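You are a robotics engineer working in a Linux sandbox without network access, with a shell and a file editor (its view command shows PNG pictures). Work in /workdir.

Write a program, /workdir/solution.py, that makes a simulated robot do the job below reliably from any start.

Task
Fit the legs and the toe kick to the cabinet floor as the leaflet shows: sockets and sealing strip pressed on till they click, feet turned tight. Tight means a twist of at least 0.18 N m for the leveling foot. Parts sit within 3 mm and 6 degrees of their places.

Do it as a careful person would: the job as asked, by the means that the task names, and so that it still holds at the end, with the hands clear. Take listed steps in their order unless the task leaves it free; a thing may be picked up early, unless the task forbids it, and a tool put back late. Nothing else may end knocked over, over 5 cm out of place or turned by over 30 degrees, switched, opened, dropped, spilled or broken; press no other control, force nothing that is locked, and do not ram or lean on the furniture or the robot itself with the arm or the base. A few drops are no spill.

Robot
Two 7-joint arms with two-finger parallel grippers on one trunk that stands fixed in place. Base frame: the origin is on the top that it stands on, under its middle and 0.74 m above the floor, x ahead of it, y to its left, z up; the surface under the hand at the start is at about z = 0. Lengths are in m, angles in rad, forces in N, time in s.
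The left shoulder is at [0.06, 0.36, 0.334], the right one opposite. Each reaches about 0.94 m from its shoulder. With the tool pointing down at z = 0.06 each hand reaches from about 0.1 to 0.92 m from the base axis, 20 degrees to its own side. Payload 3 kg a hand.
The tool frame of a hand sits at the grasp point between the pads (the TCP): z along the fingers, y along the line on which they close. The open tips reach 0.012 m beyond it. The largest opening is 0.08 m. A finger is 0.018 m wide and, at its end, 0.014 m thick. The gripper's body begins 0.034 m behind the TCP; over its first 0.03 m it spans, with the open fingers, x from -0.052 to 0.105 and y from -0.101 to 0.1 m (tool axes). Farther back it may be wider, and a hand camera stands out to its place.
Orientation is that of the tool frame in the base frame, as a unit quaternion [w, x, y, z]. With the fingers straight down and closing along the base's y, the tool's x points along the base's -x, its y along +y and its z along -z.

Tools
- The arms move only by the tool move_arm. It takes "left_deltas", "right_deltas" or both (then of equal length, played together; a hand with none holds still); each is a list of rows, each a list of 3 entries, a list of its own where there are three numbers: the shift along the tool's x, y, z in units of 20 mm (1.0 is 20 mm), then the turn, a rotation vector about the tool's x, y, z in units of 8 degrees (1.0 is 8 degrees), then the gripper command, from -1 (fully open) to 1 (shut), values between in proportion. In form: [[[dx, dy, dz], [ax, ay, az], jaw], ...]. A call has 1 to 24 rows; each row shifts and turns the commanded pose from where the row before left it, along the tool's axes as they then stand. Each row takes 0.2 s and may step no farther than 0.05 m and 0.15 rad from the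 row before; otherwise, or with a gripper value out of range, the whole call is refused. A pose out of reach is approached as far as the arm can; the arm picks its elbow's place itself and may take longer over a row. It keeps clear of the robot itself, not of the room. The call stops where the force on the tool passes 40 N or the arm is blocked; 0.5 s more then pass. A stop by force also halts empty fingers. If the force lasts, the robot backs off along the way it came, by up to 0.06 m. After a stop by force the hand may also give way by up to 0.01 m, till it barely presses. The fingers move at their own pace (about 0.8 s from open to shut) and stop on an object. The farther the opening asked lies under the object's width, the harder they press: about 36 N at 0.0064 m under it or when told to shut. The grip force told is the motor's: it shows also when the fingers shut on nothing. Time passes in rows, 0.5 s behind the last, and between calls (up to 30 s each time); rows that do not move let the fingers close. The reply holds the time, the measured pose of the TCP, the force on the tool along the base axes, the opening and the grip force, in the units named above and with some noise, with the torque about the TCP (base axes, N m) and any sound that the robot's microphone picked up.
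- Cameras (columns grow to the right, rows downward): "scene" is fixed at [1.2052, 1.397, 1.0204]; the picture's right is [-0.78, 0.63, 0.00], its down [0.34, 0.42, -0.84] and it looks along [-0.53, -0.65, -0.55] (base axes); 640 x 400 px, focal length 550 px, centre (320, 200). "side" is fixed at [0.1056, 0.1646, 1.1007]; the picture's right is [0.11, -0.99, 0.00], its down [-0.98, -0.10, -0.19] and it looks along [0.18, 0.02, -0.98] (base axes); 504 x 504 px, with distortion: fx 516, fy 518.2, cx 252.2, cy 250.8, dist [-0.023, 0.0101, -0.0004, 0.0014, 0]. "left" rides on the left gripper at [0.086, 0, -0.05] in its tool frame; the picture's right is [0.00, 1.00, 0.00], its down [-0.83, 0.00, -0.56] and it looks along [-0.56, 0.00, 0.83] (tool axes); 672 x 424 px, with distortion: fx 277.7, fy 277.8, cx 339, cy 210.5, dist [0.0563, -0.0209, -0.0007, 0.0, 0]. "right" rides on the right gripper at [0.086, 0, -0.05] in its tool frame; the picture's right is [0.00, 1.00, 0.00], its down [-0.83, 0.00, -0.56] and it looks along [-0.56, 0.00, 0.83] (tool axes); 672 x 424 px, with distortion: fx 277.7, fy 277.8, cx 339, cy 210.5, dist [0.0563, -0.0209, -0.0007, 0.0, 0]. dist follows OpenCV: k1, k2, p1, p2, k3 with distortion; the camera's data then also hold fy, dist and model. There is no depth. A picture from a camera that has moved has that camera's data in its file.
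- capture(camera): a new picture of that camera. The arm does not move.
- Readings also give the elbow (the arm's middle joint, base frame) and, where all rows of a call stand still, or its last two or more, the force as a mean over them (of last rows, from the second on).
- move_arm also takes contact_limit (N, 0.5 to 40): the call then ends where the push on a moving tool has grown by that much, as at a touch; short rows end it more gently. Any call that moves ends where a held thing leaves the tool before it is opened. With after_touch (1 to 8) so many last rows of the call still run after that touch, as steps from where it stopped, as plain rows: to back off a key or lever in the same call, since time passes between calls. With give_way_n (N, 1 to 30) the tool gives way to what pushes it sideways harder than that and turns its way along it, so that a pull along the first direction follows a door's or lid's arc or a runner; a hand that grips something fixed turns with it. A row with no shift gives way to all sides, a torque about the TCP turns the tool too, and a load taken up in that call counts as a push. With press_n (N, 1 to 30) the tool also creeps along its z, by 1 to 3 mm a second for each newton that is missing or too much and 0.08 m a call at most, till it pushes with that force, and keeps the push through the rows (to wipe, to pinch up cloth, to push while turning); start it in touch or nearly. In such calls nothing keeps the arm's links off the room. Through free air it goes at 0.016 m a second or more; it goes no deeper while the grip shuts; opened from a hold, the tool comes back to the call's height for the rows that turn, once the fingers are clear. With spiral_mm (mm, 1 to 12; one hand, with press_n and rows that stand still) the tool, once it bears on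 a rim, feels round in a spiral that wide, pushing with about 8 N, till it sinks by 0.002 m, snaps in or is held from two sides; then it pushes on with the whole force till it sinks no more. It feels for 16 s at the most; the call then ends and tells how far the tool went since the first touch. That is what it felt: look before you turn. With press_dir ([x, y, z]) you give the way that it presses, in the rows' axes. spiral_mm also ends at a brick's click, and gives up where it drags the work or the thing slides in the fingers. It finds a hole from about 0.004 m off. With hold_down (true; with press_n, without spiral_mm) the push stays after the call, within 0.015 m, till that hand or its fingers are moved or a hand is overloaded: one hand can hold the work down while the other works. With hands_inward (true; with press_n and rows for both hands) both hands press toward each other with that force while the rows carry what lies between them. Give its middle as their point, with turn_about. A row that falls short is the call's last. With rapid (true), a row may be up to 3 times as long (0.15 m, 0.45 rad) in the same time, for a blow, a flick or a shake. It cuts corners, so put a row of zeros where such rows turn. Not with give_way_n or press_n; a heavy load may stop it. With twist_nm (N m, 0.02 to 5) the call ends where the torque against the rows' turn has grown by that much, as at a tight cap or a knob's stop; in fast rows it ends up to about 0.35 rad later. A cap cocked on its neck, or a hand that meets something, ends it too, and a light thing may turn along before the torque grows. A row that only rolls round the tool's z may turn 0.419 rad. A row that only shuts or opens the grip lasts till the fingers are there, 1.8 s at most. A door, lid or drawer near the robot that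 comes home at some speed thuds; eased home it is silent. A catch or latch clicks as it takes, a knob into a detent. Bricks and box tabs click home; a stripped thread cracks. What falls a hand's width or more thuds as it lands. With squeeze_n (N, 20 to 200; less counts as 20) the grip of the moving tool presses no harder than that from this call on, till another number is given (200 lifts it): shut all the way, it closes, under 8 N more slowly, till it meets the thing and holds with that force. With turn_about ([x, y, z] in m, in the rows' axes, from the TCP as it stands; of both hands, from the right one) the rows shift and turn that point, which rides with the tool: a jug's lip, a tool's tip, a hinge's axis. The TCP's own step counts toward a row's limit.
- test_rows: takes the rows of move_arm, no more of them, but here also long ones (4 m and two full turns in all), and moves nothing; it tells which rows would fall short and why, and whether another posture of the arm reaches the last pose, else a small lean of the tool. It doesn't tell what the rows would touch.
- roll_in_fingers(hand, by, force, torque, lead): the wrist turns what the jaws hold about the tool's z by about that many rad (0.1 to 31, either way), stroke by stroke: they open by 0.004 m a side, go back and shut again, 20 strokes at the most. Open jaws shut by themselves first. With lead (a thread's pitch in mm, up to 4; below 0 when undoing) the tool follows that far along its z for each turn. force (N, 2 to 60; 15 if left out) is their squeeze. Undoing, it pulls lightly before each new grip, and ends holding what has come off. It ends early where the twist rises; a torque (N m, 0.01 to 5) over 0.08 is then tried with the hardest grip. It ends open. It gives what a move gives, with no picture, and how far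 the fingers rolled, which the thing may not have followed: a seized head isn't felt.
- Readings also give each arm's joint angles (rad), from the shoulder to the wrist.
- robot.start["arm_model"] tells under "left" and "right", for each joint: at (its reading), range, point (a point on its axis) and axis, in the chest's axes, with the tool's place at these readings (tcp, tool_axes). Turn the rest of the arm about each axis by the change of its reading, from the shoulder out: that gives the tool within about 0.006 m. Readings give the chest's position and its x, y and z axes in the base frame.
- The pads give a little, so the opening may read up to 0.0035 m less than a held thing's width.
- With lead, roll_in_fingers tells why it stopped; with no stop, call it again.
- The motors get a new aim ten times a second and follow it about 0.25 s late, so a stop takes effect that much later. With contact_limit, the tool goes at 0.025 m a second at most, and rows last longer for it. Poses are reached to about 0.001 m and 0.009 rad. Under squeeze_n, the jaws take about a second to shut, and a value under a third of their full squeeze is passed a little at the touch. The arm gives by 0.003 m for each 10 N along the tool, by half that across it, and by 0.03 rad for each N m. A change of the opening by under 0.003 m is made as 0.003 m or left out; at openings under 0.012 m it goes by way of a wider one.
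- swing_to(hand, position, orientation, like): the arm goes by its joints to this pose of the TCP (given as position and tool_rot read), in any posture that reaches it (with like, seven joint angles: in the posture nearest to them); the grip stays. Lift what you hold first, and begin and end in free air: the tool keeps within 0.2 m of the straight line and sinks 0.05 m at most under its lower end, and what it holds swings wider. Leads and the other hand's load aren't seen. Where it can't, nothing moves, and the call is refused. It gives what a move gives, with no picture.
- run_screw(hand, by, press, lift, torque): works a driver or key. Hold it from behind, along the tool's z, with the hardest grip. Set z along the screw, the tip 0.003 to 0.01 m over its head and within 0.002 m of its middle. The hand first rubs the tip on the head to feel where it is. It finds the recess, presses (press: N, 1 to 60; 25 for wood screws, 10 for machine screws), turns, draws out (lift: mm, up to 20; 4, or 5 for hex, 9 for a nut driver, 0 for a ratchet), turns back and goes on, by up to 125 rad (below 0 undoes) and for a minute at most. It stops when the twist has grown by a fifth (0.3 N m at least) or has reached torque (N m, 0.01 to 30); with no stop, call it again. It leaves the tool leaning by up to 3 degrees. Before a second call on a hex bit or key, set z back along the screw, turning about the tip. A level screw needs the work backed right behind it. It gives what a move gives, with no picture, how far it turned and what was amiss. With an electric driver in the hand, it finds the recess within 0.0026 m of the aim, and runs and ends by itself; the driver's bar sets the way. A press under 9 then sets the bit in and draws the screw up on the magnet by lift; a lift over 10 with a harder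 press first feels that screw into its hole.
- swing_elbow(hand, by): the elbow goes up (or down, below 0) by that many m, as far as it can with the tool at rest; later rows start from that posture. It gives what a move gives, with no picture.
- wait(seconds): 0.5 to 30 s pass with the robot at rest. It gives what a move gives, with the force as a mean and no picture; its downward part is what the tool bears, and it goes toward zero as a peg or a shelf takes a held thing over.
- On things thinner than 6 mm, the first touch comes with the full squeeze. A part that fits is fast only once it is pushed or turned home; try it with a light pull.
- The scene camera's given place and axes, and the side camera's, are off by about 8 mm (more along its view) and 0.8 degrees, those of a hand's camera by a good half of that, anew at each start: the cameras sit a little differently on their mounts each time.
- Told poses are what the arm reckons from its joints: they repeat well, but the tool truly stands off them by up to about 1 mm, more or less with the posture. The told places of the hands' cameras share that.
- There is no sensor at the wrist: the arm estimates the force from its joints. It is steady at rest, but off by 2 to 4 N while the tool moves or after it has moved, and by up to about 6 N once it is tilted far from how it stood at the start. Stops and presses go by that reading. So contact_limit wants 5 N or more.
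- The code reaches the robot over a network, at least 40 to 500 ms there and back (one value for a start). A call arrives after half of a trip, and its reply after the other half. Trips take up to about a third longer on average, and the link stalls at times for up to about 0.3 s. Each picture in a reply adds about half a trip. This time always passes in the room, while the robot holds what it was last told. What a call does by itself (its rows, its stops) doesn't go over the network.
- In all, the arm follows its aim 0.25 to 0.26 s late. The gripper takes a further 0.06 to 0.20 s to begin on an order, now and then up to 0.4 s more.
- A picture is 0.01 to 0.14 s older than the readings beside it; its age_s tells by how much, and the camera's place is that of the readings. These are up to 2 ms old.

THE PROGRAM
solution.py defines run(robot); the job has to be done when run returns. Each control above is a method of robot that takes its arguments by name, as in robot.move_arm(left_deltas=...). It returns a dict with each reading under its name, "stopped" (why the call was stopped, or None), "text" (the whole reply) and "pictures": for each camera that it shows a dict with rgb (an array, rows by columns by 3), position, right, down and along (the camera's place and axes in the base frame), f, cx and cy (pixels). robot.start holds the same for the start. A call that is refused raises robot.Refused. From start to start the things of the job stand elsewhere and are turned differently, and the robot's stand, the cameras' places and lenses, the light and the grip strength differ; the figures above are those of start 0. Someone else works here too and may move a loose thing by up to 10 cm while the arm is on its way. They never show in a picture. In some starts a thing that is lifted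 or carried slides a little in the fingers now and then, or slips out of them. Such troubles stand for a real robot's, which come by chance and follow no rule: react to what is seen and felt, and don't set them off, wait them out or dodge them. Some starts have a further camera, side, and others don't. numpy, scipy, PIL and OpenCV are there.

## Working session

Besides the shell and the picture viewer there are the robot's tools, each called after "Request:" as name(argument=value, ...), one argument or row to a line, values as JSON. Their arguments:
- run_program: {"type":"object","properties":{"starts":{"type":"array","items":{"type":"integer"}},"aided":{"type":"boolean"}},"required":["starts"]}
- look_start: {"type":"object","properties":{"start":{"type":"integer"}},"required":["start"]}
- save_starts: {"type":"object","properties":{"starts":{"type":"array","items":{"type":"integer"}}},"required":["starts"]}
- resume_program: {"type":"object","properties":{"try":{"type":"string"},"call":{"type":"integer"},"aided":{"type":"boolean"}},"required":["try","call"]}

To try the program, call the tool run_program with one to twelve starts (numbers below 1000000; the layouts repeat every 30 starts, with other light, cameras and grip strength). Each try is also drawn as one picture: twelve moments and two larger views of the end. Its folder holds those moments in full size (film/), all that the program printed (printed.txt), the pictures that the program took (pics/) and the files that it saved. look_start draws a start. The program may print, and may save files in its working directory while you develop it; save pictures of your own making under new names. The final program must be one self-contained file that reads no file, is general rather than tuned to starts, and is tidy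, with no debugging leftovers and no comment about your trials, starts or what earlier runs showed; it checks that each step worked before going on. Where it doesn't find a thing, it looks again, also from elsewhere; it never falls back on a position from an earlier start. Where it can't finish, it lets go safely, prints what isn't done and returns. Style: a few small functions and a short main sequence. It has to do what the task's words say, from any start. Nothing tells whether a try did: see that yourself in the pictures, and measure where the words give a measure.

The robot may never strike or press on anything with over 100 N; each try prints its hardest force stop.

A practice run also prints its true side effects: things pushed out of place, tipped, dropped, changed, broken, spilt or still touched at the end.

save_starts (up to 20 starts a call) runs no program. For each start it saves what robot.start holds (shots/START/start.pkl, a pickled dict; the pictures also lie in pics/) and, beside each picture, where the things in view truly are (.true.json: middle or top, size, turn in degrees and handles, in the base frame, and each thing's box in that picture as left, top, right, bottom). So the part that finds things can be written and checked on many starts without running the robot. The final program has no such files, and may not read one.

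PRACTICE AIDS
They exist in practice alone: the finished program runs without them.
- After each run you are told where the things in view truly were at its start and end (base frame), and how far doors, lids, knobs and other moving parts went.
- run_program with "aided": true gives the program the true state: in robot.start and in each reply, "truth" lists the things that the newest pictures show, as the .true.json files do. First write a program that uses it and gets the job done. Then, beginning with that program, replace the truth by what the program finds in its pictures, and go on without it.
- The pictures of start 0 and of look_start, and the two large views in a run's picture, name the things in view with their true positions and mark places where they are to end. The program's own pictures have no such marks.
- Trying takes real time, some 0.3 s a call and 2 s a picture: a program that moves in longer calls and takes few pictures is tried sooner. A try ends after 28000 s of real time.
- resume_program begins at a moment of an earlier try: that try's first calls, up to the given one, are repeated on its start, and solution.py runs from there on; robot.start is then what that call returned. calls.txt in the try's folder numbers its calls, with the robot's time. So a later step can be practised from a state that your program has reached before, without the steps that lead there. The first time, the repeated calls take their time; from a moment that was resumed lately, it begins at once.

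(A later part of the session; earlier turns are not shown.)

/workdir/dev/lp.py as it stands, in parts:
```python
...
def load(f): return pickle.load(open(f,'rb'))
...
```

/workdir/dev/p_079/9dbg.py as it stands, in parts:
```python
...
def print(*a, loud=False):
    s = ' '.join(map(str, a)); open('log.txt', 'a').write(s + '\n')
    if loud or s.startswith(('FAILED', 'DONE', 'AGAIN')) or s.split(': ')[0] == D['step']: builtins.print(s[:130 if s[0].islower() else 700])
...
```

Request:
run_program(
  starts=[20,21,22,23,24,25,26,27,28,29],
  aided=false,
)

```text
start 20: the program ran to its end; ended at 1524 s after 686 calls; force stops 0; side effects: none; picture: runs/079_start20/film.png
truly, at the start (base frame, m): leg tube middle [0.26, 0.54, 0.038], turned 0.0 degrees; leg tube middle [0.325, 0.54, 0.038], turned 0.0 degrees; leg tube middle [0.39, 0.54, 0.038], turned 0.0 degrees; leg tube middle [0.455, 0.54, 0.038], turned 0.0 degrees; toe kick clip middle [0.287, 0.597, 0.012], turned -89.0 degrees; toe kick clip middle [0.435, 0.611, 0.012], turned -58.0 degrees; toe kick middle [0.38, -0.146, 0.046], turned -180.0 degrees; vent grille middle [0.566, 0.562, 0.025], turned 33.0 degrees; leg socket middle [0.26, 0.46, 0.023], turned 0.0 degrees; leveling foot middle [0.255, -0.06, 0.022], turned 0.0 degrees; leg socket middle [0.325, 0.46, 0.023], turned 0.0 degrees; leveling foot middle [0.332, -0.06, 0.022], turned 0.0 degrees; leg socket middle [0.39, 0.46, 0.023], turned 0.0 degrees; leveling foot middle [0.409, -0.06, 0.022], turned 0.0 degrees; leg socket middle [0.455, 0.46, 0.023], turned 0.0 degrees; leveling foot middle [0.486, -0.06, 0.022], turned 0.0 degrees
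truly, at the end (base frame, m): leg tube middle [0.26, 0.54, 0.038], turned 0.0 degrees; leg tube middle [0.321, 0.193, 0.032], turned 115.0 degrees; leg tube middle [0.263, 0.095, 0.061], turned -74.0 degrees; leg tube middle [0.423, 0.095, 0.061], turned -97.0 degrees; toe kick clip middle [0.287, 0.597, 0.012], turned -89.0 degrees; toe kick clip middle [0.435, 0.611, 0.012], turned -58.0 degrees; toe kick middle [0.38, -0.146, 0.046], turned -180.0 degrees; vent grille middle [0.566, 0.562, 0.025], turned 33.0 degrees; leg socket middle [0.263, 0.295, 0.026], turned -54.0 degrees; leveling foot middle [0.255, -0.06, 0.022], turned 0.0 degrees; leg socket middle [0.424, 0.295, 0.027], turned -16.0 degrees; leveling foot middle [0.332, -0.06, 0.022], turned 0.0 degrees; leg socket middle [0.263, 0.095, 0.026], turned -75.0 degrees; leveling foot middle [0.409, -0.06, 0.022], turned 0.0 degrees; leg socket middle [0.423, 0.095, 0.026], turned -82.0 degrees; leveling foot middle [0.486, -0.06, 0.022], turned 0.0 degrees
fit_socket: the left arm stopped: stopped (left hand): the held thing left the tool; the commanded pose is now the measured one
fit_socket: the left arm stopped: stopped in row 4 (left hand): the held thing left the tool; the commanded pose is now the measured one
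fit_tube: the left arm stopped: stopped (left hand): the held thing left the tool; the commanded pose is now the measured one
fit_tube: the left arm stopped: stopped (left hand): the held thing left the tool; the commanded pose is now the measured one
fit_tube: the left arm stopped: out of reach
fit_tube: the left arm stopped: out of reach
fit_tube: the left arm stopped: stopped in row 5 (left hand): the held thing left the tool; the commanded pose is now the measured one
fit_tube: the left arm stopped: stopped (left hand): the held thing left the tool; the commanded pose is now the measured one
fit_tube: the tube does not come upright
fit_tube: the tube does not come upright
fit_tube: the tube does not come upright
Not done: fit_tube, fit_tube, fit_clip, fit_clip, set_foot, run_down, tighten, set_foot, run_down, tighten, set_foot, run_down, tighten, set_foot, run_down, tighten, square_clip, square_clip, fit_kick, check_kick, fit_grille, check_kick, fit_strip, centre_kick

start 21: the program ran to its end; ended at 1305 s after 789 calls; force stops 0; side effects: none; picture: runs/079_start21/film.png
truly, at the start (base frame, m): leg tube middle [0.26, 0.54, 0.038], turned 0.0 degrees; leg tube middle [0.325, 0.54, 0.038], turned 0.0 degrees; leg tube middle [0.39, 0.54, 0.038], turned 0.0 degrees; leg tube middle [0.455, 0.54, 0.038], turned 0.0 degrees; toe kick clip middle [0.243, 0.611, 0.012], turned -116.0 degrees; toe kick clip middle [0.445, 0.616, 0.012], turned -83.0 degrees; toe kick middle [0.38, -0.146, 0.046], turned -180.0 degrees; vent grille middle [0.563, 0.61, 0.025], turned -20.0 degrees; leg socket middle [0.26, 0.46, 0.023], turned 0.0 degrees; leveling foot middle [0.255, -0.06, 0.022], turned 0.0 degrees; leg socket middle [0.325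, 0.46, 0.023], turned 0.0 degrees; leveling foot middle [0.332, -0.06, 0.022], turned 0.0 degrees; leg socket middle [0.39, 0.46, 0.023], turned 0.0 degrees; leveling foot middle [0.409, -0.06, 0.022], turned 0.0 degrees; leg socket middle [0.455, 0.46, 0.023], turned 0.0 degrees; leveling foot middle [0.486, -0.06, 0.022], turned 0.0 degrees
truly, at the end (base frame, m): leg tube middle [0.263, 0.295, 0.061], turned 57.0 degrees; leg tube middle [0.423, 0.295, 0.061], turned -56.0 degrees; leg tube middle [0.263, 0.095, 0.061], turned -9.0 degrees; leg tube middle [0.423, 0.095, 0.061], turned 64.0 degrees; toe kick clip middle [0.432, 0.295, 0.057], turned -90.0 degrees; toe kick clip middle [0.432, 0.095, 0.057], turned -90.0 degrees; toe kick middle [0.462, 0.195, 0.064], turned -90.0 degrees; vent grille middle [0.466, 0.195, 0.084], turned -90.0 degrees; leg socket middle [0.263, 0.295, 0.026], turned -69.0 degrees; leveling foot middle [0.263, 0.295, 0.1], turned 132.0 degrees; leg socket middle [0.423, 0.295, 0.026], turned 43.0 degrees; leveling foot middle [0.423, 0.295, 0.1], turned -86.0 degrees; leg socket middle [0.263, 0.095, 0.026], turned -69.0 degrees; leveling foot middle [0.263, 0.095, 0.1], turned 110.0 degrees; leg socket middle [0.423, 0.095, 0.026], turned 44.0 degrees; leveling foot middle [0.422, 0.095, 0.1], turned 102.0 degrees
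All parts are fitted.

start 22: the program ran to its end; ended at 1558 s after 817 calls; force stops 0; side effects: none; picture: runs/079_start22/film.png
truly, at the start (base frame, m): leg tube middle [0.26, 0.54, 0.038], turned 0.0 degrees; leg tube middle [0.325, 0.54, 0.038], turned 0.0 degrees; leg tube middle [0.39, 0.54, 0.038], turned 0.0 degrees; leg tube middle [0.455, 0.54, 0.038], turned 0.0 degrees; toe kick clip middle [0.192, 0.611, 0.012], turned -126.0 degrees; toe kick clip middle [0.364, 0.611, 0.012], turned -121.0 degrees; toe kick middle [0.38, -0.146, 0.046], turned -180.0 degrees; vent grille middle [0.582, 0.528, 0.025], turned 27.0 degrees; leg socket middle [0.26, 0.46, 0.023], turned 0.0 degrees; leveling foot middle [0.255, -0.06, 0.022], turned 0.0 degrees; leg socket middle [0.325, 0.46, 0.023], turned 0.0 degrees; leveling foot middle [0.332, -0.06, 0.022], turned 0.0 degrees; leg socket middle [0.39, 0.46, 0.023], turned 0.0 degrees; leveling foot middle [0.409, -0.06, 0.022], turned 0.0 degrees; leg socket middle [0.455, 0.46, 0.023], turned 0.0 degrees; leveling foot middle [0.486, -0.06, 0.022], turned 0.0 degrees
truly, at the end (base frame, m): leg tube middle [0.263, 0.295, 0.061], turned 56.0 degrees; leg tube middle [0.423, 0.295, 0.06], turned 36.0 degrees; leg tube middle [0.263, 0.095, 0.061], turned -71.0 degrees; leg tube middle [0.422, 0.095, 0.061], turned -57.0 degrees; toe kick clip middle [0.432, 0.295, 0.057], turned -89.0 degrees; toe kick clip middle [0.432, 0.095, 0.05], turned 90.0 degrees; toe kick middle [0.462, 0.196, 0.064], turned -90.0 degrees; vent grille middle [0.466, 0.196, 0.084], turned -90.0 degrees; leg socket middle [0.263, 0.295, 0.026], turned -68.0 degrees; leveling foot middle [0.263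, 0.295, 0.1], turned 132.0 degrees; leg socket middle [0.423, 0.295, 0.026], turned 44.0 degrees; leveling foot middle [0.423, 0.295, 0.1], turned -70.0 degrees; leg socket middle [0.263, 0.095, 0.026], turned -31.0 degrees; leveling foot middle [0.263, 0.095, 0.1], turned 116.0 degrees; leg socket middle [0.423, 0.095, 0.026], turned 89.0 degrees; leveling foot middle [0.422, 0.095, 0.1], turned 124.0 degrees
fit_clip: the left arm stopped: stopped (left hand): the held thing left the tool; the commanded pose is now the measured one
fit_kick: the toe kick did not go down
All parts are fitted.

start 23: the program ran to its end; ended at 1276 s after 769 calls; force stops 0; side effects: none; picture: runs/079_start23/film.png
truly, at the start (base frame, m): leg tube middle [0.26, 0.54, 0.038], turned 0.0 degrees; leg tube middle [0.325, 0.54, 0.038], turned 0.0 degrees; leg tube middle [0.39, 0.54, 0.038], turned 0.0 degrees; leg tube middle [0.455, 0.54, 0.038], turned 0.0 degrees; toe kick clip middle [0.24, 0.635, 0.012], turned -92.0 degrees; toe kick clip middle [0.319, 0.63, 0.012], turned -86.0 degrees; toe kick middle [0.38, -0.146, 0.046], turned -180.0 degrees; vent grille middle [0.601, 0.548, 0.025], turned 18.0 degrees; leg socket middle [0.26, 0.46, 0.023], turned 0.0 degrees; leveling foot middle [0.255, -0.06, 0.022], turned 0.0 degrees; leg socket middle [0.325, 0.46, 0.023], turned 0.0 degrees; leveling foot middle [0.332, -0.06, 0.022], turned 0.0 degrees; leg socket middle [0.39, 0.46, 0.023], turned 0.0 degrees; leveling foot middle [0.409, -0.06, 0.022], turned 0.0 degrees; leg socket middle [0.455, 0.46, 0.023], turned 0.0 degrees; leveling foot middle [0.486, -0.06, 0.022], turned 0.0 degrees
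truly, at the end (base frame, m): leg tube middle [0.263, 0.295, 0.06], turned 39.0 degrees; leg tube middle [0.423, 0.295, 0.061], turned 127.0 degrees; leg tube middle [0.263, 0.095, 0.06], turned -82.0 degrees; leg tube middle [0.422, 0.095, 0.061], turned 34.0 degrees; toe kick clip middle [0.432, 0.295, 0.057], turned -90.0 degrees; toe kick clip middle [0.432, 0.095, 0.057], turned -90.0 degrees; toe kick middle [0.462, 0.195, 0.064], turned -90.0 degrees; vent grille middle [0.466, 0.195, 0.084], turned -90.0 degrees; leg socket middle [0.263, 0.295, 0.026], turned -68.0 degrees; leveling foot middle [0.263, 0.295, 0.1], turned 114.0 degrees; leg socket middle [0.423, 0.295, 0.026], turned 45.0 degrees; leveling foot middle [0.423, 0.295, 0.1], turned -82.0 degrees; leg socket middle [0.263, 0.095, 0.026], turned 30.0 degrees; leveling foot middle [0.263, 0.095, 0.1], turned 106.0 degrees; leg socket middle [0.423, 0.095, 0.026], turned -166.0 degrees; leveling foot middle [0.422, 0.095, 0.1], turned 101.0 degrees
All parts are fitted.

start 24: the program ran to its end; ended at 1476 s after 776 calls; force stops 0; side effects: none; picture: runs/079_start24/film.png
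truly, at the start (base frame, m): leg tube middle [0.26, 0.54, 0.038], turned 0.0 degrees; leg tube middle [0.325, 0.54, 0.038], turned 0.0 degrees; leg tube middle [0.39, 0.54, 0.038], turned 0.0 degrees; leg tube middle [0.455, 0.54, 0.038], turned 0.0 degrees; toe kick clip middle [0.172, 0.492, 0.012], turned -95.0 degrees; toe kick clip middle [0.271, 0.607, 0.012], turned -116.0 degrees; toe kick middle [0.38, -0.146, 0.046], turned -180.0 degrees; vent grille middle [0.563, 0.634, 0.025], turned -7.0 degrees; leg socket middle [0.26, 0.46, 0.023], turned 0.0 degrees; leveling foot middle [0.255, -0.06, 0.022], turned 0.0 degrees; leg socket middle [0.325, 0.46, 0.023], turned 0.0 degrees; leveling foot middle [0.332, -0.06, 0.022], turned 0.0 degrees; leg socket middle [0.39, 0.46, 0.023], turned 0.0 degrees; leveling foot middle [0.409, -0.06, 0.022], turned 0.0 degrees; leg socket middle [0.455, 0.46, 0.023], turned 0.0 degrees; leveling foot middle [0.486, -0.06, 0.022], turned 0.0 degrees
truly, at the end (base frame, m): leg tube middle [0.263, 0.295, 0.061], turned 55.0 degrees; leg tube middle [0.423, 0.295, 0.061], turned 31.0 degrees; leg tube middle [0.263, 0.095, 0.061], turned -79.0 degrees; leg tube middle [0.423, 0.095, 0.061], turned 34.0 degrees; toe kick clip middle [0.432, 0.295, 0.057], turned -89.0 degrees; toe kick clip middle [0.432, 0.095, 0.057], turned -90.0 degrees; toe kick middle [0.462, 0.196, 0.064], turned -90.0 degrees; vent grille middle [0.466, 0.196, 0.084], turned -90.0 degrees; leg socket middle [0.263, 0.295, 0.026], turned -69.0 degrees; leveling foot middle [0.263, 0.295, 0.1], turned 130.0 degrees; leg socket middle [0.423, 0.295, 0.026], turned 44.0 degrees; leveling foot middle [0.423, 0.295, 0.1], turned -74.0 degrees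; leg socket middle [0.263, 0.095, 0.026], turned -31.0 degrees; leveling foot middle [0.263, 0.095, 0.1], turned 108.0 degrees; leg socket middle [0.423, 0.095, 0.026], turned -165.0 degrees; leveling foot middle [0.422, 0.095, 0.1], turned 101.0 degrees
All parts are fitted.

start 25: the program ran to its end; ended at 1708 s after 830 calls; force stops 0; side effects: none; picture: runs/079_start25/film.png
truly, at the start (base frame, m): leg tube middle [0.26, 0.54, 0.038], turned 0.0 degrees; leg tube middle [0.325, 0.54, 0.038], turned 0.0 degrees; leg tube middle [0.39, 0.54, 0.038], turned 0.0 degrees; leg tube middle [0.455, 0.54, 0.038], turned 0.0 degrees; toe kick clip middle [0.322, 0.6, 0.012], turned -84.0 degrees; toe kick clip middle [0.448, 0.613, 0.012], turned -60.0 degrees; toe kick middle [0.38, -0.146, 0.046], turned -180.0 degrees; vent grille middle [0.62, 0.531, 0.025], turned 0.0 degrees; leg socket middle [0.26, 0.46, 0.023], turned 0.0 degrees; leveling foot middle [0.255, -0.06, 0.022], turned 0.0 degrees; leg socket middle [0.325, 0.46, 0.023], turned 0.0 degrees; leveling foot middle [0.332, -0.06, 0.022], turned 0.0 degrees; leg socket middle [0.39, 0.46, 0.023], turned 0.0 degrees; leveling foot middle [0.409, -0.06, 0.022], turned 0.0 degrees; leg socket middle [0.455, 0.46, 0.023], turned 0.0 degrees; leveling foot middle [0.486, -0.06, 0.022], turned 0.0 degrees
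truly, at the end (base frame, m): leg tube middle [0.263, 0.295, 0.061], turned 41.0 degrees; leg tube middle [0.422, 0.295, 0.061], turned 34.0 degrees; leg tube middle [0.263, 0.095, 0.061], turned -76.0 degrees; leg tube middle [0.423, 0.095, 0.061], turned 106.0 degrees; toe kick clip middle [0.432, 0.296, 0.057], turned -88.0 degrees; toe kick clip middle [0.432, 0.095, 0.057], turned -88.0 degrees; toe kick middle [0.463, 0.195, 0.064], turned -90.0 degrees; vent grille middle [0.467, 0.195, 0.084], turned -90.0 degrees; leg socket middle [0.263, 0.295, 0.026], turned -68.0 degrees; leveling foot middle [0.263, 0.295, 0.1], turned 116.0 degrees; leg socket middle [0.423, 0.295, 0.026], turned 44.0 degrees; leveling foot middle [0.422, 0.295, 0.1], turned -47.0 degrees; leg socket middle [0.263, 0.095, 0.026], turned -76.0 degrees; leveling foot middle [0.263, 0.095, 0.1], turned 112.0 degrees; leg socket middle [0.423, 0.095, 0.026], turned 81.0 degrees; leveling foot middle [0.423, 0.095, 0.1], turned 113.0 degrees
fit_grille: the left arm stopped: stopped in row 7 (left hand): the force on the tool changed by as much as was asked; the commanded pose now lies on the row's line, as far along as the tool got
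All parts are fitted.

start 26: the program ran to its end; ended at 1275 s after 777 calls; force stops 0; side effects: none; picture: runs/079_start26/film.png
truly, at the start (base frame, m): leg tube middle [0.26, 0.54, 0.038], turned 0.0 degrees; leg tube middle [0.325, 0.54, 0.038], turned 0.0 degrees; leg tube middle [0.39, 0.54, 0.038], turned 0.0 degrees; leg tube middle [0.455, 0.54, 0.038], turned 0.0 degrees; toe kick clip middle [0.236, 0.606, 0.012], turned -69.0 degrees; toe kick clip middle [0.393, 0.599, 0.012], turned -89.0 degrees; toe kick middle [0.38, -0.146, 0.046], turned -180.0 degrees; vent grille middle [0.626, 0.591, 0.025], turned 17.0 degrees; leg socket middle [0.26, 0.46, 0.023], turned 0.0 degrees; leveling foot middle [0.255, -0.06, 0.022], turned 0.0 degrees; leg socket middle [0.325, 0.46, 0.023], turned 0.0 degrees; leveling foot middle [0.332, -0.06, 0.022], turned 0.0 degrees; leg socket middle [0.39, 0.46, 0.023], turned 0.0 degrees; leveling foot middle [0.409, -0.06, 0.022], turned 0.0 degrees; leg socket middle [0.455, 0.46, 0.023], turned 0.0 degrees; leveling foot middle [0.486, -0.06, 0.022], turned 0.0 degrees
truly, at the end (base frame, m): leg tube middle [0.263, 0.295, 0.061], turned 43.0 degrees; leg tube middle [0.423, 0.295, 0.061], turned 33.0 degrees; leg tube middle [0.263, 0.095, 0.061], turned 20.0 degrees; leg tube middle [0.423, 0.095, 0.061], turned 67.0 degrees; toe kick clip middle [0.432, 0.295, 0.057], turned -90.0 degrees; toe kick clip middle [0.432, 0.095, 0.057], turned -90.0 degrees; toe kick middle [0.462, 0.196, 0.064], turned -90.0 degrees; vent grille middle [0.466, 0.196, 0.084], turned -90.0 degrees; leg socket middle [0.263, 0.295, 0.026], turned -69.0 degrees; leveling foot middle [0.263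, 0.295, 0.1], turned 117.0 degrees; leg socket middle [0.423, 0.295, 0.026], turned 43.0 degrees; leveling foot middle [0.423, 0.295, 0.1], turned -72.0 degrees; leg socket middle [0.263, 0.095, 0.026], turned 29.0 degrees; leveling foot middle [0.263, 0.095, 0.1], turned 110.0 degrees; leg socket middle [0.423, 0.095, 0.026], turned 44.0 degrees; leveling foot middle [0.423, 0.095, 0.1], turned 105.0 degrees
All parts are fitted.

start 27: the program ran to its end; ended at 1709 s after 811 calls; force stops 0; side effects: none; picture: runs/079_start27/film.png
truly, at the start (base frame, m): leg tube middle [0.26, 0.54, 0.038], turned 0.0 degrees; leg tube middle [0.325, 0.54, 0.038], turned 0.0 degrees; leg tube middle [0.39, 0.54, 0.038], turned 0.0 degrees; leg tube middle [0.455, 0.54, 0.038], turned 0.0 degrees; toe kick clip middle [0.263, 0.604, 0.012], turned -79.0 degrees; toe kick clip middle [0.448, 0.598, 0.012], turned -67.0 degrees; toe kick middle [0.38, -0.146, 0.046], turned -180.0 degrees; vent grille middle [0.567, 0.587, 0.025], turned -8.0 degrees; leg socket middle [0.26, 0.46, 0.023], turned 0.0 degrees; leveling foot middle [0.255, -0.06, 0.022], turned 0.0 degrees; leg socket middle [0.325, 0.46, 0.023], turned 0.0 degrees; leveling foot middle [0.332, -0.06, 0.022], turned 0.0 degrees; leg socket middle [0.39, 0.46, 0.023], turned 0.0 degrees; leveling foot middle [0.409, -0.06, 0.022], turned 0.0 degrees; leg socket middle [0.455, 0.46, 0.023], turned 0.0 degrees; leveling foot middle [0.486, -0.06, 0.022], turned 0.0 degrees
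truly, at the end (base frame, m): leg tube middle [0.263, 0.295, 0.061], turned 27.0 degrees; leg tube middle [0.422, 0.295, 0.061], turned -30.0 degrees; leg tube middle [0.263, 0.095, 0.061], turned 76.0 degrees; leg tube middle [0.423, 0.095, 0.061], turned 64.0 degrees; toe kick clip middle [0.432, 0.095, 0.057], turned -90.0 degrees; toe kick clip middle [0.431, 0.295, 0.057], turned -90.0 degrees; toe kick middle [0.462, 0.196, 0.064], turned -90.0 degrees; vent grille middle [0.466, 0.195, 0.084], turned -90.0 degrees; leg socket middle [0.263, 0.295, 0.026], turned -68.0 degrees; leveling foot middle [0.263, 0.295, 0.1], turned 103.0 degrees; leg socket middle [0.423, 0.295, 0.026], turned 44.0 degrees; leveling foot middle [0.422, 0.295, 0.1], turned -135.0 degrees; leg socket middle [0.263, 0.095, 0.026], turned -31.0 degrees; leveling foot middle [0.263, 0.095, 0.1], turned 107.0 degrees; leg socket middle [0.423, 0.095, 0.026], turned 52.0 degrees; leveling foot middle [0.423, 0.095, 0.1], turned 109.0 degrees
All parts are fitted.

start 28: the program ran to its end; ended at 1160 s after 452 calls; force stops 0; side effects: plinth leg0 on the floor; picture: runs/079_start28/film.png
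truly, at the start (base frame, m): leg tube middle [0.26, 0.54, 0.038], turned 0.0 degrees; leg tube middle [0.325, 0.54, 0.038], turned 0.0 degrees; leg tube middle [0.39, 0.54, 0.038], turned 0.0 degrees; leg tube middle [0.455, 0.54, 0.038], turned 0.0 degrees; toe kick clip middle [0.197, 0.62, 0.012], turned -107.0 degrees; toe kick clip middle [0.409, 0.595, 0.012], turned -98.0 degrees; toe kick middle [0.38, -0.146, 0.046], turned -180.0 degrees; vent grille middle [0.586, 0.532, 0.025], turned -36.0 degrees; leg socket middle [0.26, 0.46, 0.023], turned 0.0 degrees; leveling foot middle [0.255, -0.06, 0.022], turned 0.0 degrees; leg socket middle [0.325, 0.46, 0.023], turned 0.0 degrees; leveling foot middle [0.332, -0.06, 0.022], turned 0.0 degrees; leg socket middle [0.39, 0.46, 0.023], turned 0.0 degrees; leveling foot middle [0.409, -0.06, 0.022], turned 0.0 degrees; leg socket middle [0.455, 0.46, 0.023], turned 0.0 degrees; leveling foot middle [0.486, -0.06, 0.022], turned 0.0 degrees
truly, at the end (base frame, m): leg tube middle [0.233, 0.716, -0.702], turned -19.0 degrees; leg tube middle [0.423, 0.295, 0.061], turned -173.0 degrees; leg tube middle [0.263, 0.095, 0.061], turned -83.0 degrees; leg tube middle [0.424, 0.095, 0.061], turned -52.0 degrees; toe kick clip middle [0.197, 0.62, 0.012], turned -107.0 degrees; toe kick clip middle [0.409, 0.595, 0.012], turned -98.0 degrees; toe kick middle [0.38, -0.146, 0.046], turned -180.0 degrees; vent grille middle [0.586, 0.532, 0.025], turned -36.0 degrees; leg socket middle [0.263, 0.295, 0.026], turned -67.0 degrees; leveling foot middle [0.255, -0.06, 0.022], turned 0.0 degrees; leg socket middle [0.423, 0.295, 0.026], turned 32.0 degrees; leveling foot middle [0.332, -0.06, 0.022], turned 0.0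 degrees; leg socket middle [0.263, 0.095, 0.026], turned -75.0 degrees; leveling foot middle [0.409, -0.06, 0.022], turned 0.0 degrees; leg socket middle [0.423, 0.095, 0.026], turned -7.0 degrees; leveling foot middle [0.486, -0.06, 0.022], turned 0.0 degrees
fit_socket: the left arm stopped: stopped in row 4 (left hand): the held thing left the tool; the commanded pose is now the measured one
fit_tube: the left arm stopped: stopped in row 2 (left hand): the held thing left the tool; the commanded pose is now the measured one
fit_tube: no tube lies where it can be taken
fit_tube: no tube lies where it can be taken
fit_tube: no tube lies where it can be taken
fit_tube: no tube lies where it can be taken
fit_tube: no tube lies where it can be taken
fit_tube: no tube lies where it can be taken
fit_tube: no tube lies where it can be taken
Not done: fit_tube, fit_clip, fit_clip, set_foot, run_down, tighten, set_foot, run_down, tighten, set_foot, run_down, tighten, set_foot, run_down, tighten, square_clip, square_clip, fit_kick, check_kick, fit_grille, check_kick, fit_strip, centre_kick

start 29: the program ran to its end; ended at 1513 s after 796 calls; force stops 0; side effects: none; picture: runs/079_start29/film.png
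truly, at the start (base frame, m): leg tube middle [0.26, 0.54, 0.038], turned 0.0 degrees; leg tube middle [0.325, 0.54, 0.038], turned 0.0 degrees; leg tube middle [0.39, 0.54, 0.038], turned 0.0 degrees; leg tube middle [0.455, 0.54, 0.038], turned 0.0 degrees; toe kick clip middle [0.234, 0.627, 0.012], turned -91.0 degrees; toe kick clip middle [0.398, 0.614, 0.012], turned -81.0 degrees; toe kick middle [0.38, -0.146, 0.046], turned -180.0 degrees; vent grille middle [0.579, 0.54, 0.025], turned -10.0 degrees; leg socket middle [0.26, 0.46, 0.023], turned 0.0 degrees; leveling foot middle [0.255, -0.06, 0.022], turned 0.0 degrees; leg socket middle [0.325, 0.46, 0.023], turned 0.0 degrees; leveling foot middle [0.332, -0.06, 0.022], turned 0.0 degrees; leg socket middle [0.39, 0.46, 0.023], turned 0.0 degrees; leveling foot middle [0.409, -0.06, 0.022], turned 0.0 degrees; leg socket middle [0.455, 0.46, 0.023], turned 0.0 degrees; leveling foot middle [0.486, -0.06, 0.022], turned 0.0 degrees
truly, at the end (base frame, m): leg tube middle [0.263, 0.295, 0.061], turned 40.0 degrees; leg tube middle [0.423, 0.295, 0.06], turned -86.0 degrees; leg tube middle [0.263, 0.095, 0.061], turned -36.0 degrees; leg tube middle [0.423, 0.095, 0.061], turned 71.0 degrees; toe kick clip middle [0.432, 0.295, 0.057], turned -90.0 degrees; toe kick clip middle [0.432, 0.095, 0.057], turned -90.0 degrees; toe kick middle [0.462, 0.195, 0.064], turned -90.0 degrees; vent grille middle [0.465, 0.195, 0.084], turned -90.0 degrees; leg socket middle [0.263, 0.295, 0.026], turned -69.0 degrees; leveling foot middle [0.263, 0.295, 0.1], turned 115.0 degrees; leg socket middle [0.423, 0.295, 0.026], turned 44.0 degrees; leveling foot middle [0.423, 0.295, 0.1], turned -78.0 degrees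; leg socket middle [0.263, 0.095, 0.026], turned -83.0 degrees; leveling foot middle [0.263, 0.096, 0.1], turned 104.0 degrees; leg socket middle [0.423, 0.095, 0.026], turned -16.0 degrees; leveling foot middle [0.423, 0.095, 0.1], turned 116.0 degrees
All parts are fitted.
```

```bash
cd /workdir/runs; ls 079_start20 079_start20/pics | head -20; ls 079_start20/pics | wc -l; cat 079_start20/pics/$(ls 079_start20/pics | grep json | sed -n 20p) | head -c 900; echo; awk '{printf "%s:%s:%s ", $1,$2,substr($4,1,2)}' 079_start20/calls.txt | head -c 1500
```

```text
079_start20:
calls.txt
film
film.png
pics
printed.txt
solution.py

079_start20/pics:
000_left.json
000_left.png
000_right.json
000_right.png
000_scene.json
000_scene.png
000_side.json
000_side.png
008_right.json
008_right.png
010_right.json
304
{"position": [0.2394, 0.2846, 0.2357], "right": [0.0023, 1.0, 0.0025], "down": [0.8266, -0.0033, 0.5628], "along": [0.5628, 0.0008, -0.8266], "f": 277.7, "cx": 339.0, "cy": 210.5, "fy": 277.8, "dist": [0.0563, -0.0209, -0.0007, 0.0, 0], "model": "radial", "age_s": 0.132}
1:2.5:sw 2:5.6:sw 3:7.6:mo 4:9.1:mo 5:10.8:sw 6:10.9:ca 7:14.5:sw 8:14.6:ca 9:17.6:sw 10:17.8:ca 11:20.2:sw 12:20.3:ca 13:23.7:sw 14:23.9:ca 15:28.9:sw 16:29.0:ca 17:31.6:sw 18:31.8:ca 19:33.5:mo 20:35.9:sw 21:36.0:ca 22:38.6:sw 23:38.8:ca 24:42.4:sw 25:42.5:ca 26:58.2:sw 27:58.4:ca 28:60.6:sw 29:60.7:ca 30:64.2:sw 31:64.3:ca 32:67.6:sw 33:70.7:sw 34:73.5:sw 35:73.6:ca 36:77.1:sw 37:77.2:ca 38:79.8:sw 39:80.0:ca 40:82.6:sw 41:82.7:ca 42:85.6:sw 43:85.7:ca 44:88.0:sw 45:88.1:ca 46:93.2:sw 47:93.3:ca 48:95.2:mo 49:98.6:sw 50:98.8:ca 51:100.2:sw 52:100.3:ca 53:102.8:sw 54:103.0:ca 55:106.4:sw 56:106.5:ca 57:135.4:sw 58:135.6:ca 59:138.1:sw 60:138.3:ca 61:144.3:sw 62:144.4:ca 63:152.2:mo 64:155.1:sw 65:156.2:mo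 66:156.3:ca 67:157.2:mo 68:159.9:mo 69:161.6:mo 70:163.1:mo 71:164.6:mo 72:167.0:sw 73:168.0:mo 74:168.2:ca 75:169.5:mo 76:170.9:mo 77:171.8:mo 78:172.6:mo 79:173.5:mo 80:174.3:mo 81:175.2:mo 82:176.0:mo 83:176.8:mo 84:177.7:mo 85:178.7:mo 86:179.8:mo 87:181.6:mo 88:192.3:mo 89:193.7:mo 90:198.2:sw 91:199.2:mo 92:199.4:ca 93:200.3:mo 94:202.9:mo 95:204.0:mo 96:205.4:mo 97:206.8:mo 98:209.5:sw 99:210.3:mo 100:210.5:ca 101:211.9:mo 102:213.3:mo 103:214.1:mo 104:214.9:mo 105:215.8:mo 106:216.6:mo 107:217.5:mo 108:218.3:mo 109:219.2:mo 110:220.1:mo 111:221.7:mo 112:223.4:mo 113:236.9:mo 114:238.4:mo 115:241.4:sw 116:242.5:mo 117:242.6:ca 118:243.5:mo 119:246.2:mo 120:248.0:mo 121:249.4:mo 122:250.8:mo 123:252.8:sw 124:254.5:mo 125:256.0:mo 126:257.0:mo 127:259.4:sw 128:259.5:c
```

View /workdir/runs/079_start20/film.png

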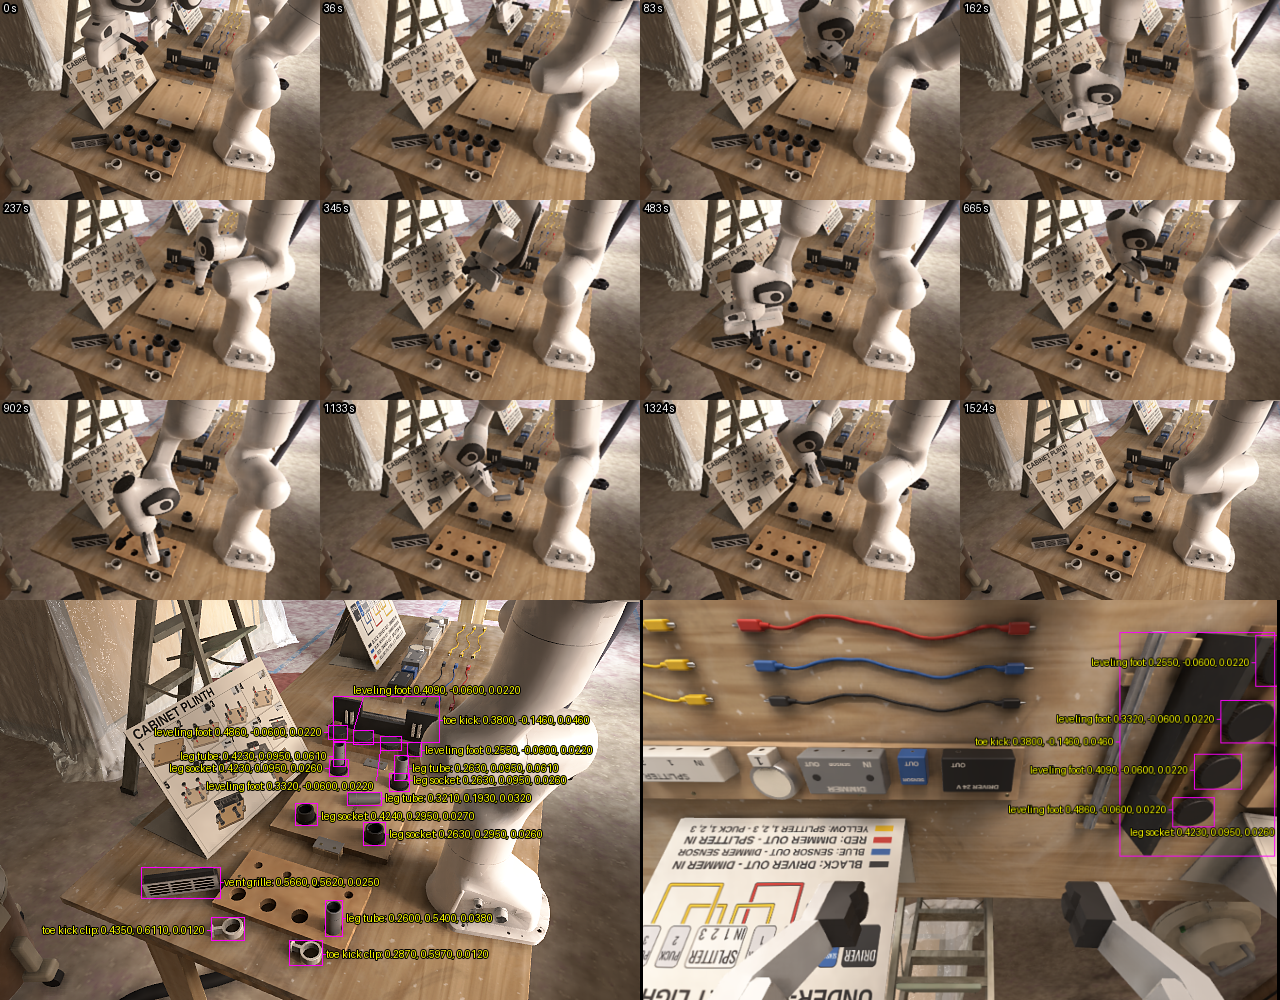

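```bash
cd /workdir/dev; cat > sheet.py <<'E'
import sys,glob,json,cv2,numpy as np
run=sys.argv[1]; lo,hi=int(sys.argv[2]),int(sys.argv[3]); mode=sys.argv[4] if len(sys.argv)>4 else 'all'
calls=[l.split() for l in open(f'/workdir/runs/{run}/calls.txt')]
ims=[]
for f in sorted(glob.glob(f'/workdir/runs/{run}/pics/*.png')):
    n=int(f.split('/')[-1][:3])
    if not lo<=n<=hi or n==0: continue
    prev=calls[n-2][3] if n>1 else ''; nxt=calls[n][3] if n<len(calls) else ''; gap=float(calls[n][1])-float(calls[n-1][1]) if n<len(calls) else 0
    if mode=='key' and prev=='swing_to' and nxt=='swing_to' and gap<9: continue
    im=cv2.resize(cv2.imread(f),(252,159),interpolation=cv2.INTER_AREA); j=json.load(open(f[:-3]+'json'))
    cv2.putText(im,'%d %s %d,%d,%d'%(n,calls[n-1][1][:-2],*(np.array(j['position'])*1000)),(2,12),0,0.42,(0,255,255),1); ims.append(im)
while len(ims)%6: ims.append(np.zeros_like(ims[0]))
cv2.imwrite('/tmp/m.png',np.vstack([np.hstack(ims[i:i+6]) for i in range(0,len(ims),6)])); print(len(ims))
E
python3 sheet.py 079_start20 120 700 key
```

```text
Traceback (most recent call last):
  File "/workdir/dev/sheet.py", line 8, in <module>
    prev=calls[n-2][3] if n>1 else ''; nxt=calls[n][3] if n<len(calls) else ''; gap=float(calls[n][1])-float(calls[n-1][1]) if n<len(calls) else 0
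         ~~~~~^^^^^
IndexError: list index out of range
```

View /tmp/m.png

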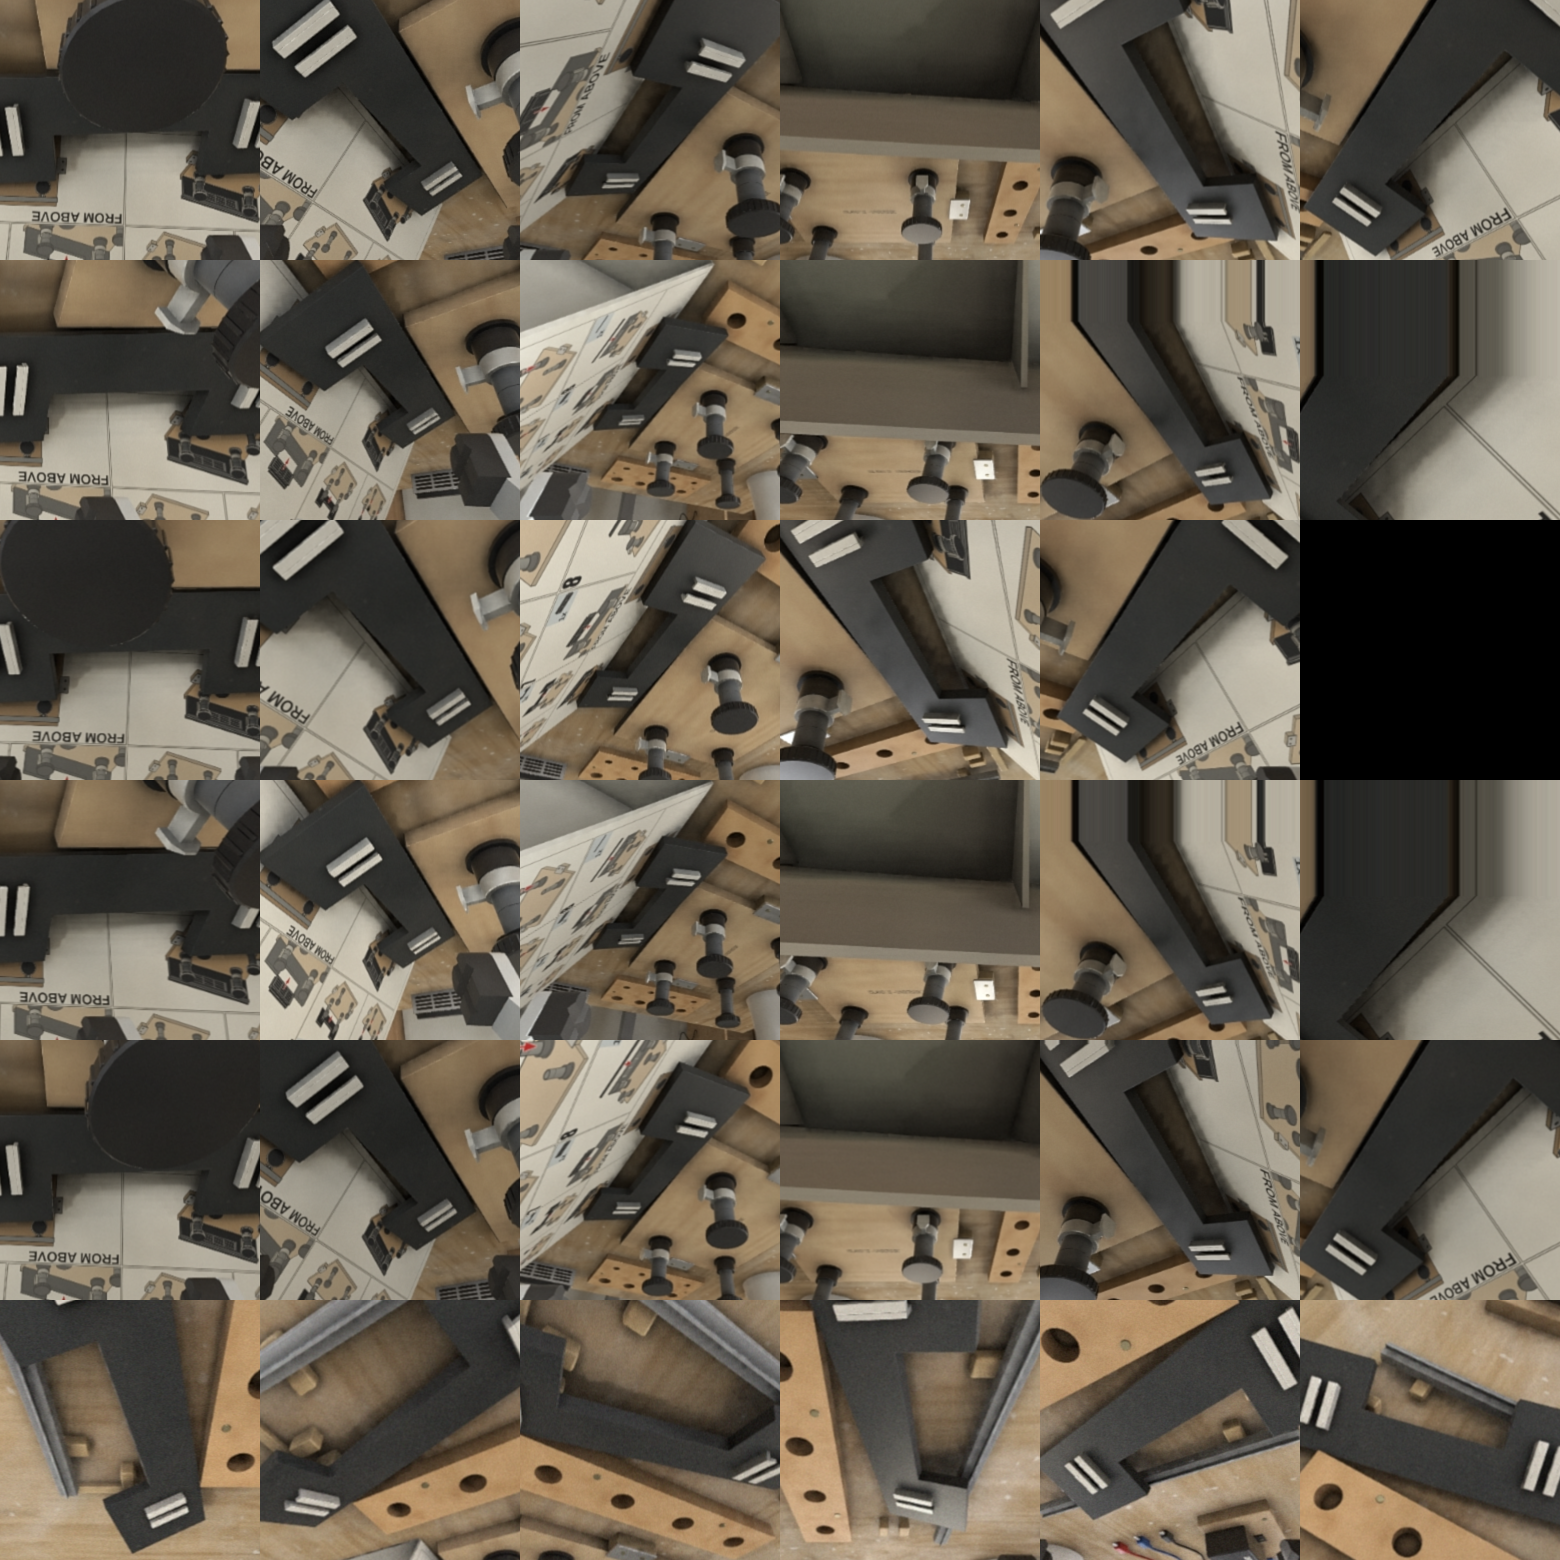

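```bash
cd /workdir/runs/079_start20; ls pics | grep png | tr '\n' ' ' | sed 's/.png//g; s/_left//g'; echo; grep -n capture calls.txt | cut -d' ' -f1 | cut -d: -f2 | tr '\n' ' '; wc -l calls.txt
```

```text
000 000_right 000_scene 000_side 008_right 010_right 013_right 015_right 018_right 021_right 023_right 027_right 029_right 032_right 035_right 037_right 040_right 045 048 050 053 055 058 061 065 067 069 072 075 077 080 085 094 115 124 143 155 157 160 162 165 167 169 173 175 179 181 184 189 197 216 225 227 229 232 237 245 263 272 290 300 302 304 307 309 312 314 317 319 321 323 325 330 345 347 349 351 356 362 381 391 393 395 397 400 402 404 408 411 413 416 422 457 492 504 506 508 510 513 515 517 520 522 524 527 533 546 548 550 552 557 571 573 575 577 582 595 597 599 601 605 620 622 624 626 630 644 646 648 650 654 669 671 673 675 679 692 694 697 699 701 703 705 708 710 712 714 718 733 735 737 739 
6 8 10 12 14 16 18 21 23 25 27 29 31 35 37 39 41 43 45 47 50 52 54 56 58 60 62 66 74 92 100 117 128 130 132 134 136 138 140 143 145 149 151 153 157 165 182 191 193 195 197 201 209 226 234 251 261 263 265 267 269 271 273 276 278 280 282 284 288 302 304 306 308 312 318 336 346 348 350 352 354 356 358 362 365 367 370 375 408 441 452 454 456 458 460 462 464 467 469 471 474 479 492 494 496 498 502 516 518 520 522 526 539 541 543 545 549 563 565 567 569 573 586 588 590 592 596 610 612 614 616 620 633 635 637 639 641 643 645 648 650 652 654 658 672 674 676 678 683 calls.txt
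```

```bash
cd /workdir/dev; cat > sheet.py <<'E'
import sys,glob,json,cv2,numpy as np
run=sys.argv[1]; lo,hi=int(sys.argv[2]),int(sys.argv[3]); mode=sys.argv[4] if len(sys.argv)>4 else 'all'
calls=[l.split() for l in open(f'/workdir/runs/{run}/calls.txt')]
caps=[int(c[0]) for c in calls if c[3]=='capture']
F=[f for f in sorted(glob.glob(f'/workdir/runs/{run}/pics/*.png')) if not f.split('/')[-1].startswith('000')]
ims=[]
for f,n in zip(F,caps):
    if not lo<=n<=hi: continue
    prev=calls[n-2][3] if n>1 else ''; nxt=calls[n][3] if n<len(calls) else ''; gap=float(calls[n][1])-float(calls[n-1][1]) if n<len(calls) else 0
    if mode=='key' and prev=='swing_to' and nxt=='swing_to' and gap<9: continue
    im=cv2.resize(cv2.imread(f),(252,159),interpolation=cv2.INTER_AREA); j=json.load(open(f[:-3]+'json'))
    cv2.putText(im,'%d %ss %d,%d,%d'%(n,calls[n-1][1][:-2],*(np.array(j['position'])*1000)),(2,12),0,0.42,(0,255,255),1); ims.append(im)
while len(ims)%6: ims.append(np.zeros_like(ims[0]))
cv2.imwrite('/tmp/m.png',np.vstack([np.hstack(ims[i:i+6]) for i in range(0,len(ims),6)])); print(len(ims),len(F),len(caps))
E
python3 sheet.py 079_start20 115 700 key
```

```text
54 148 148
```

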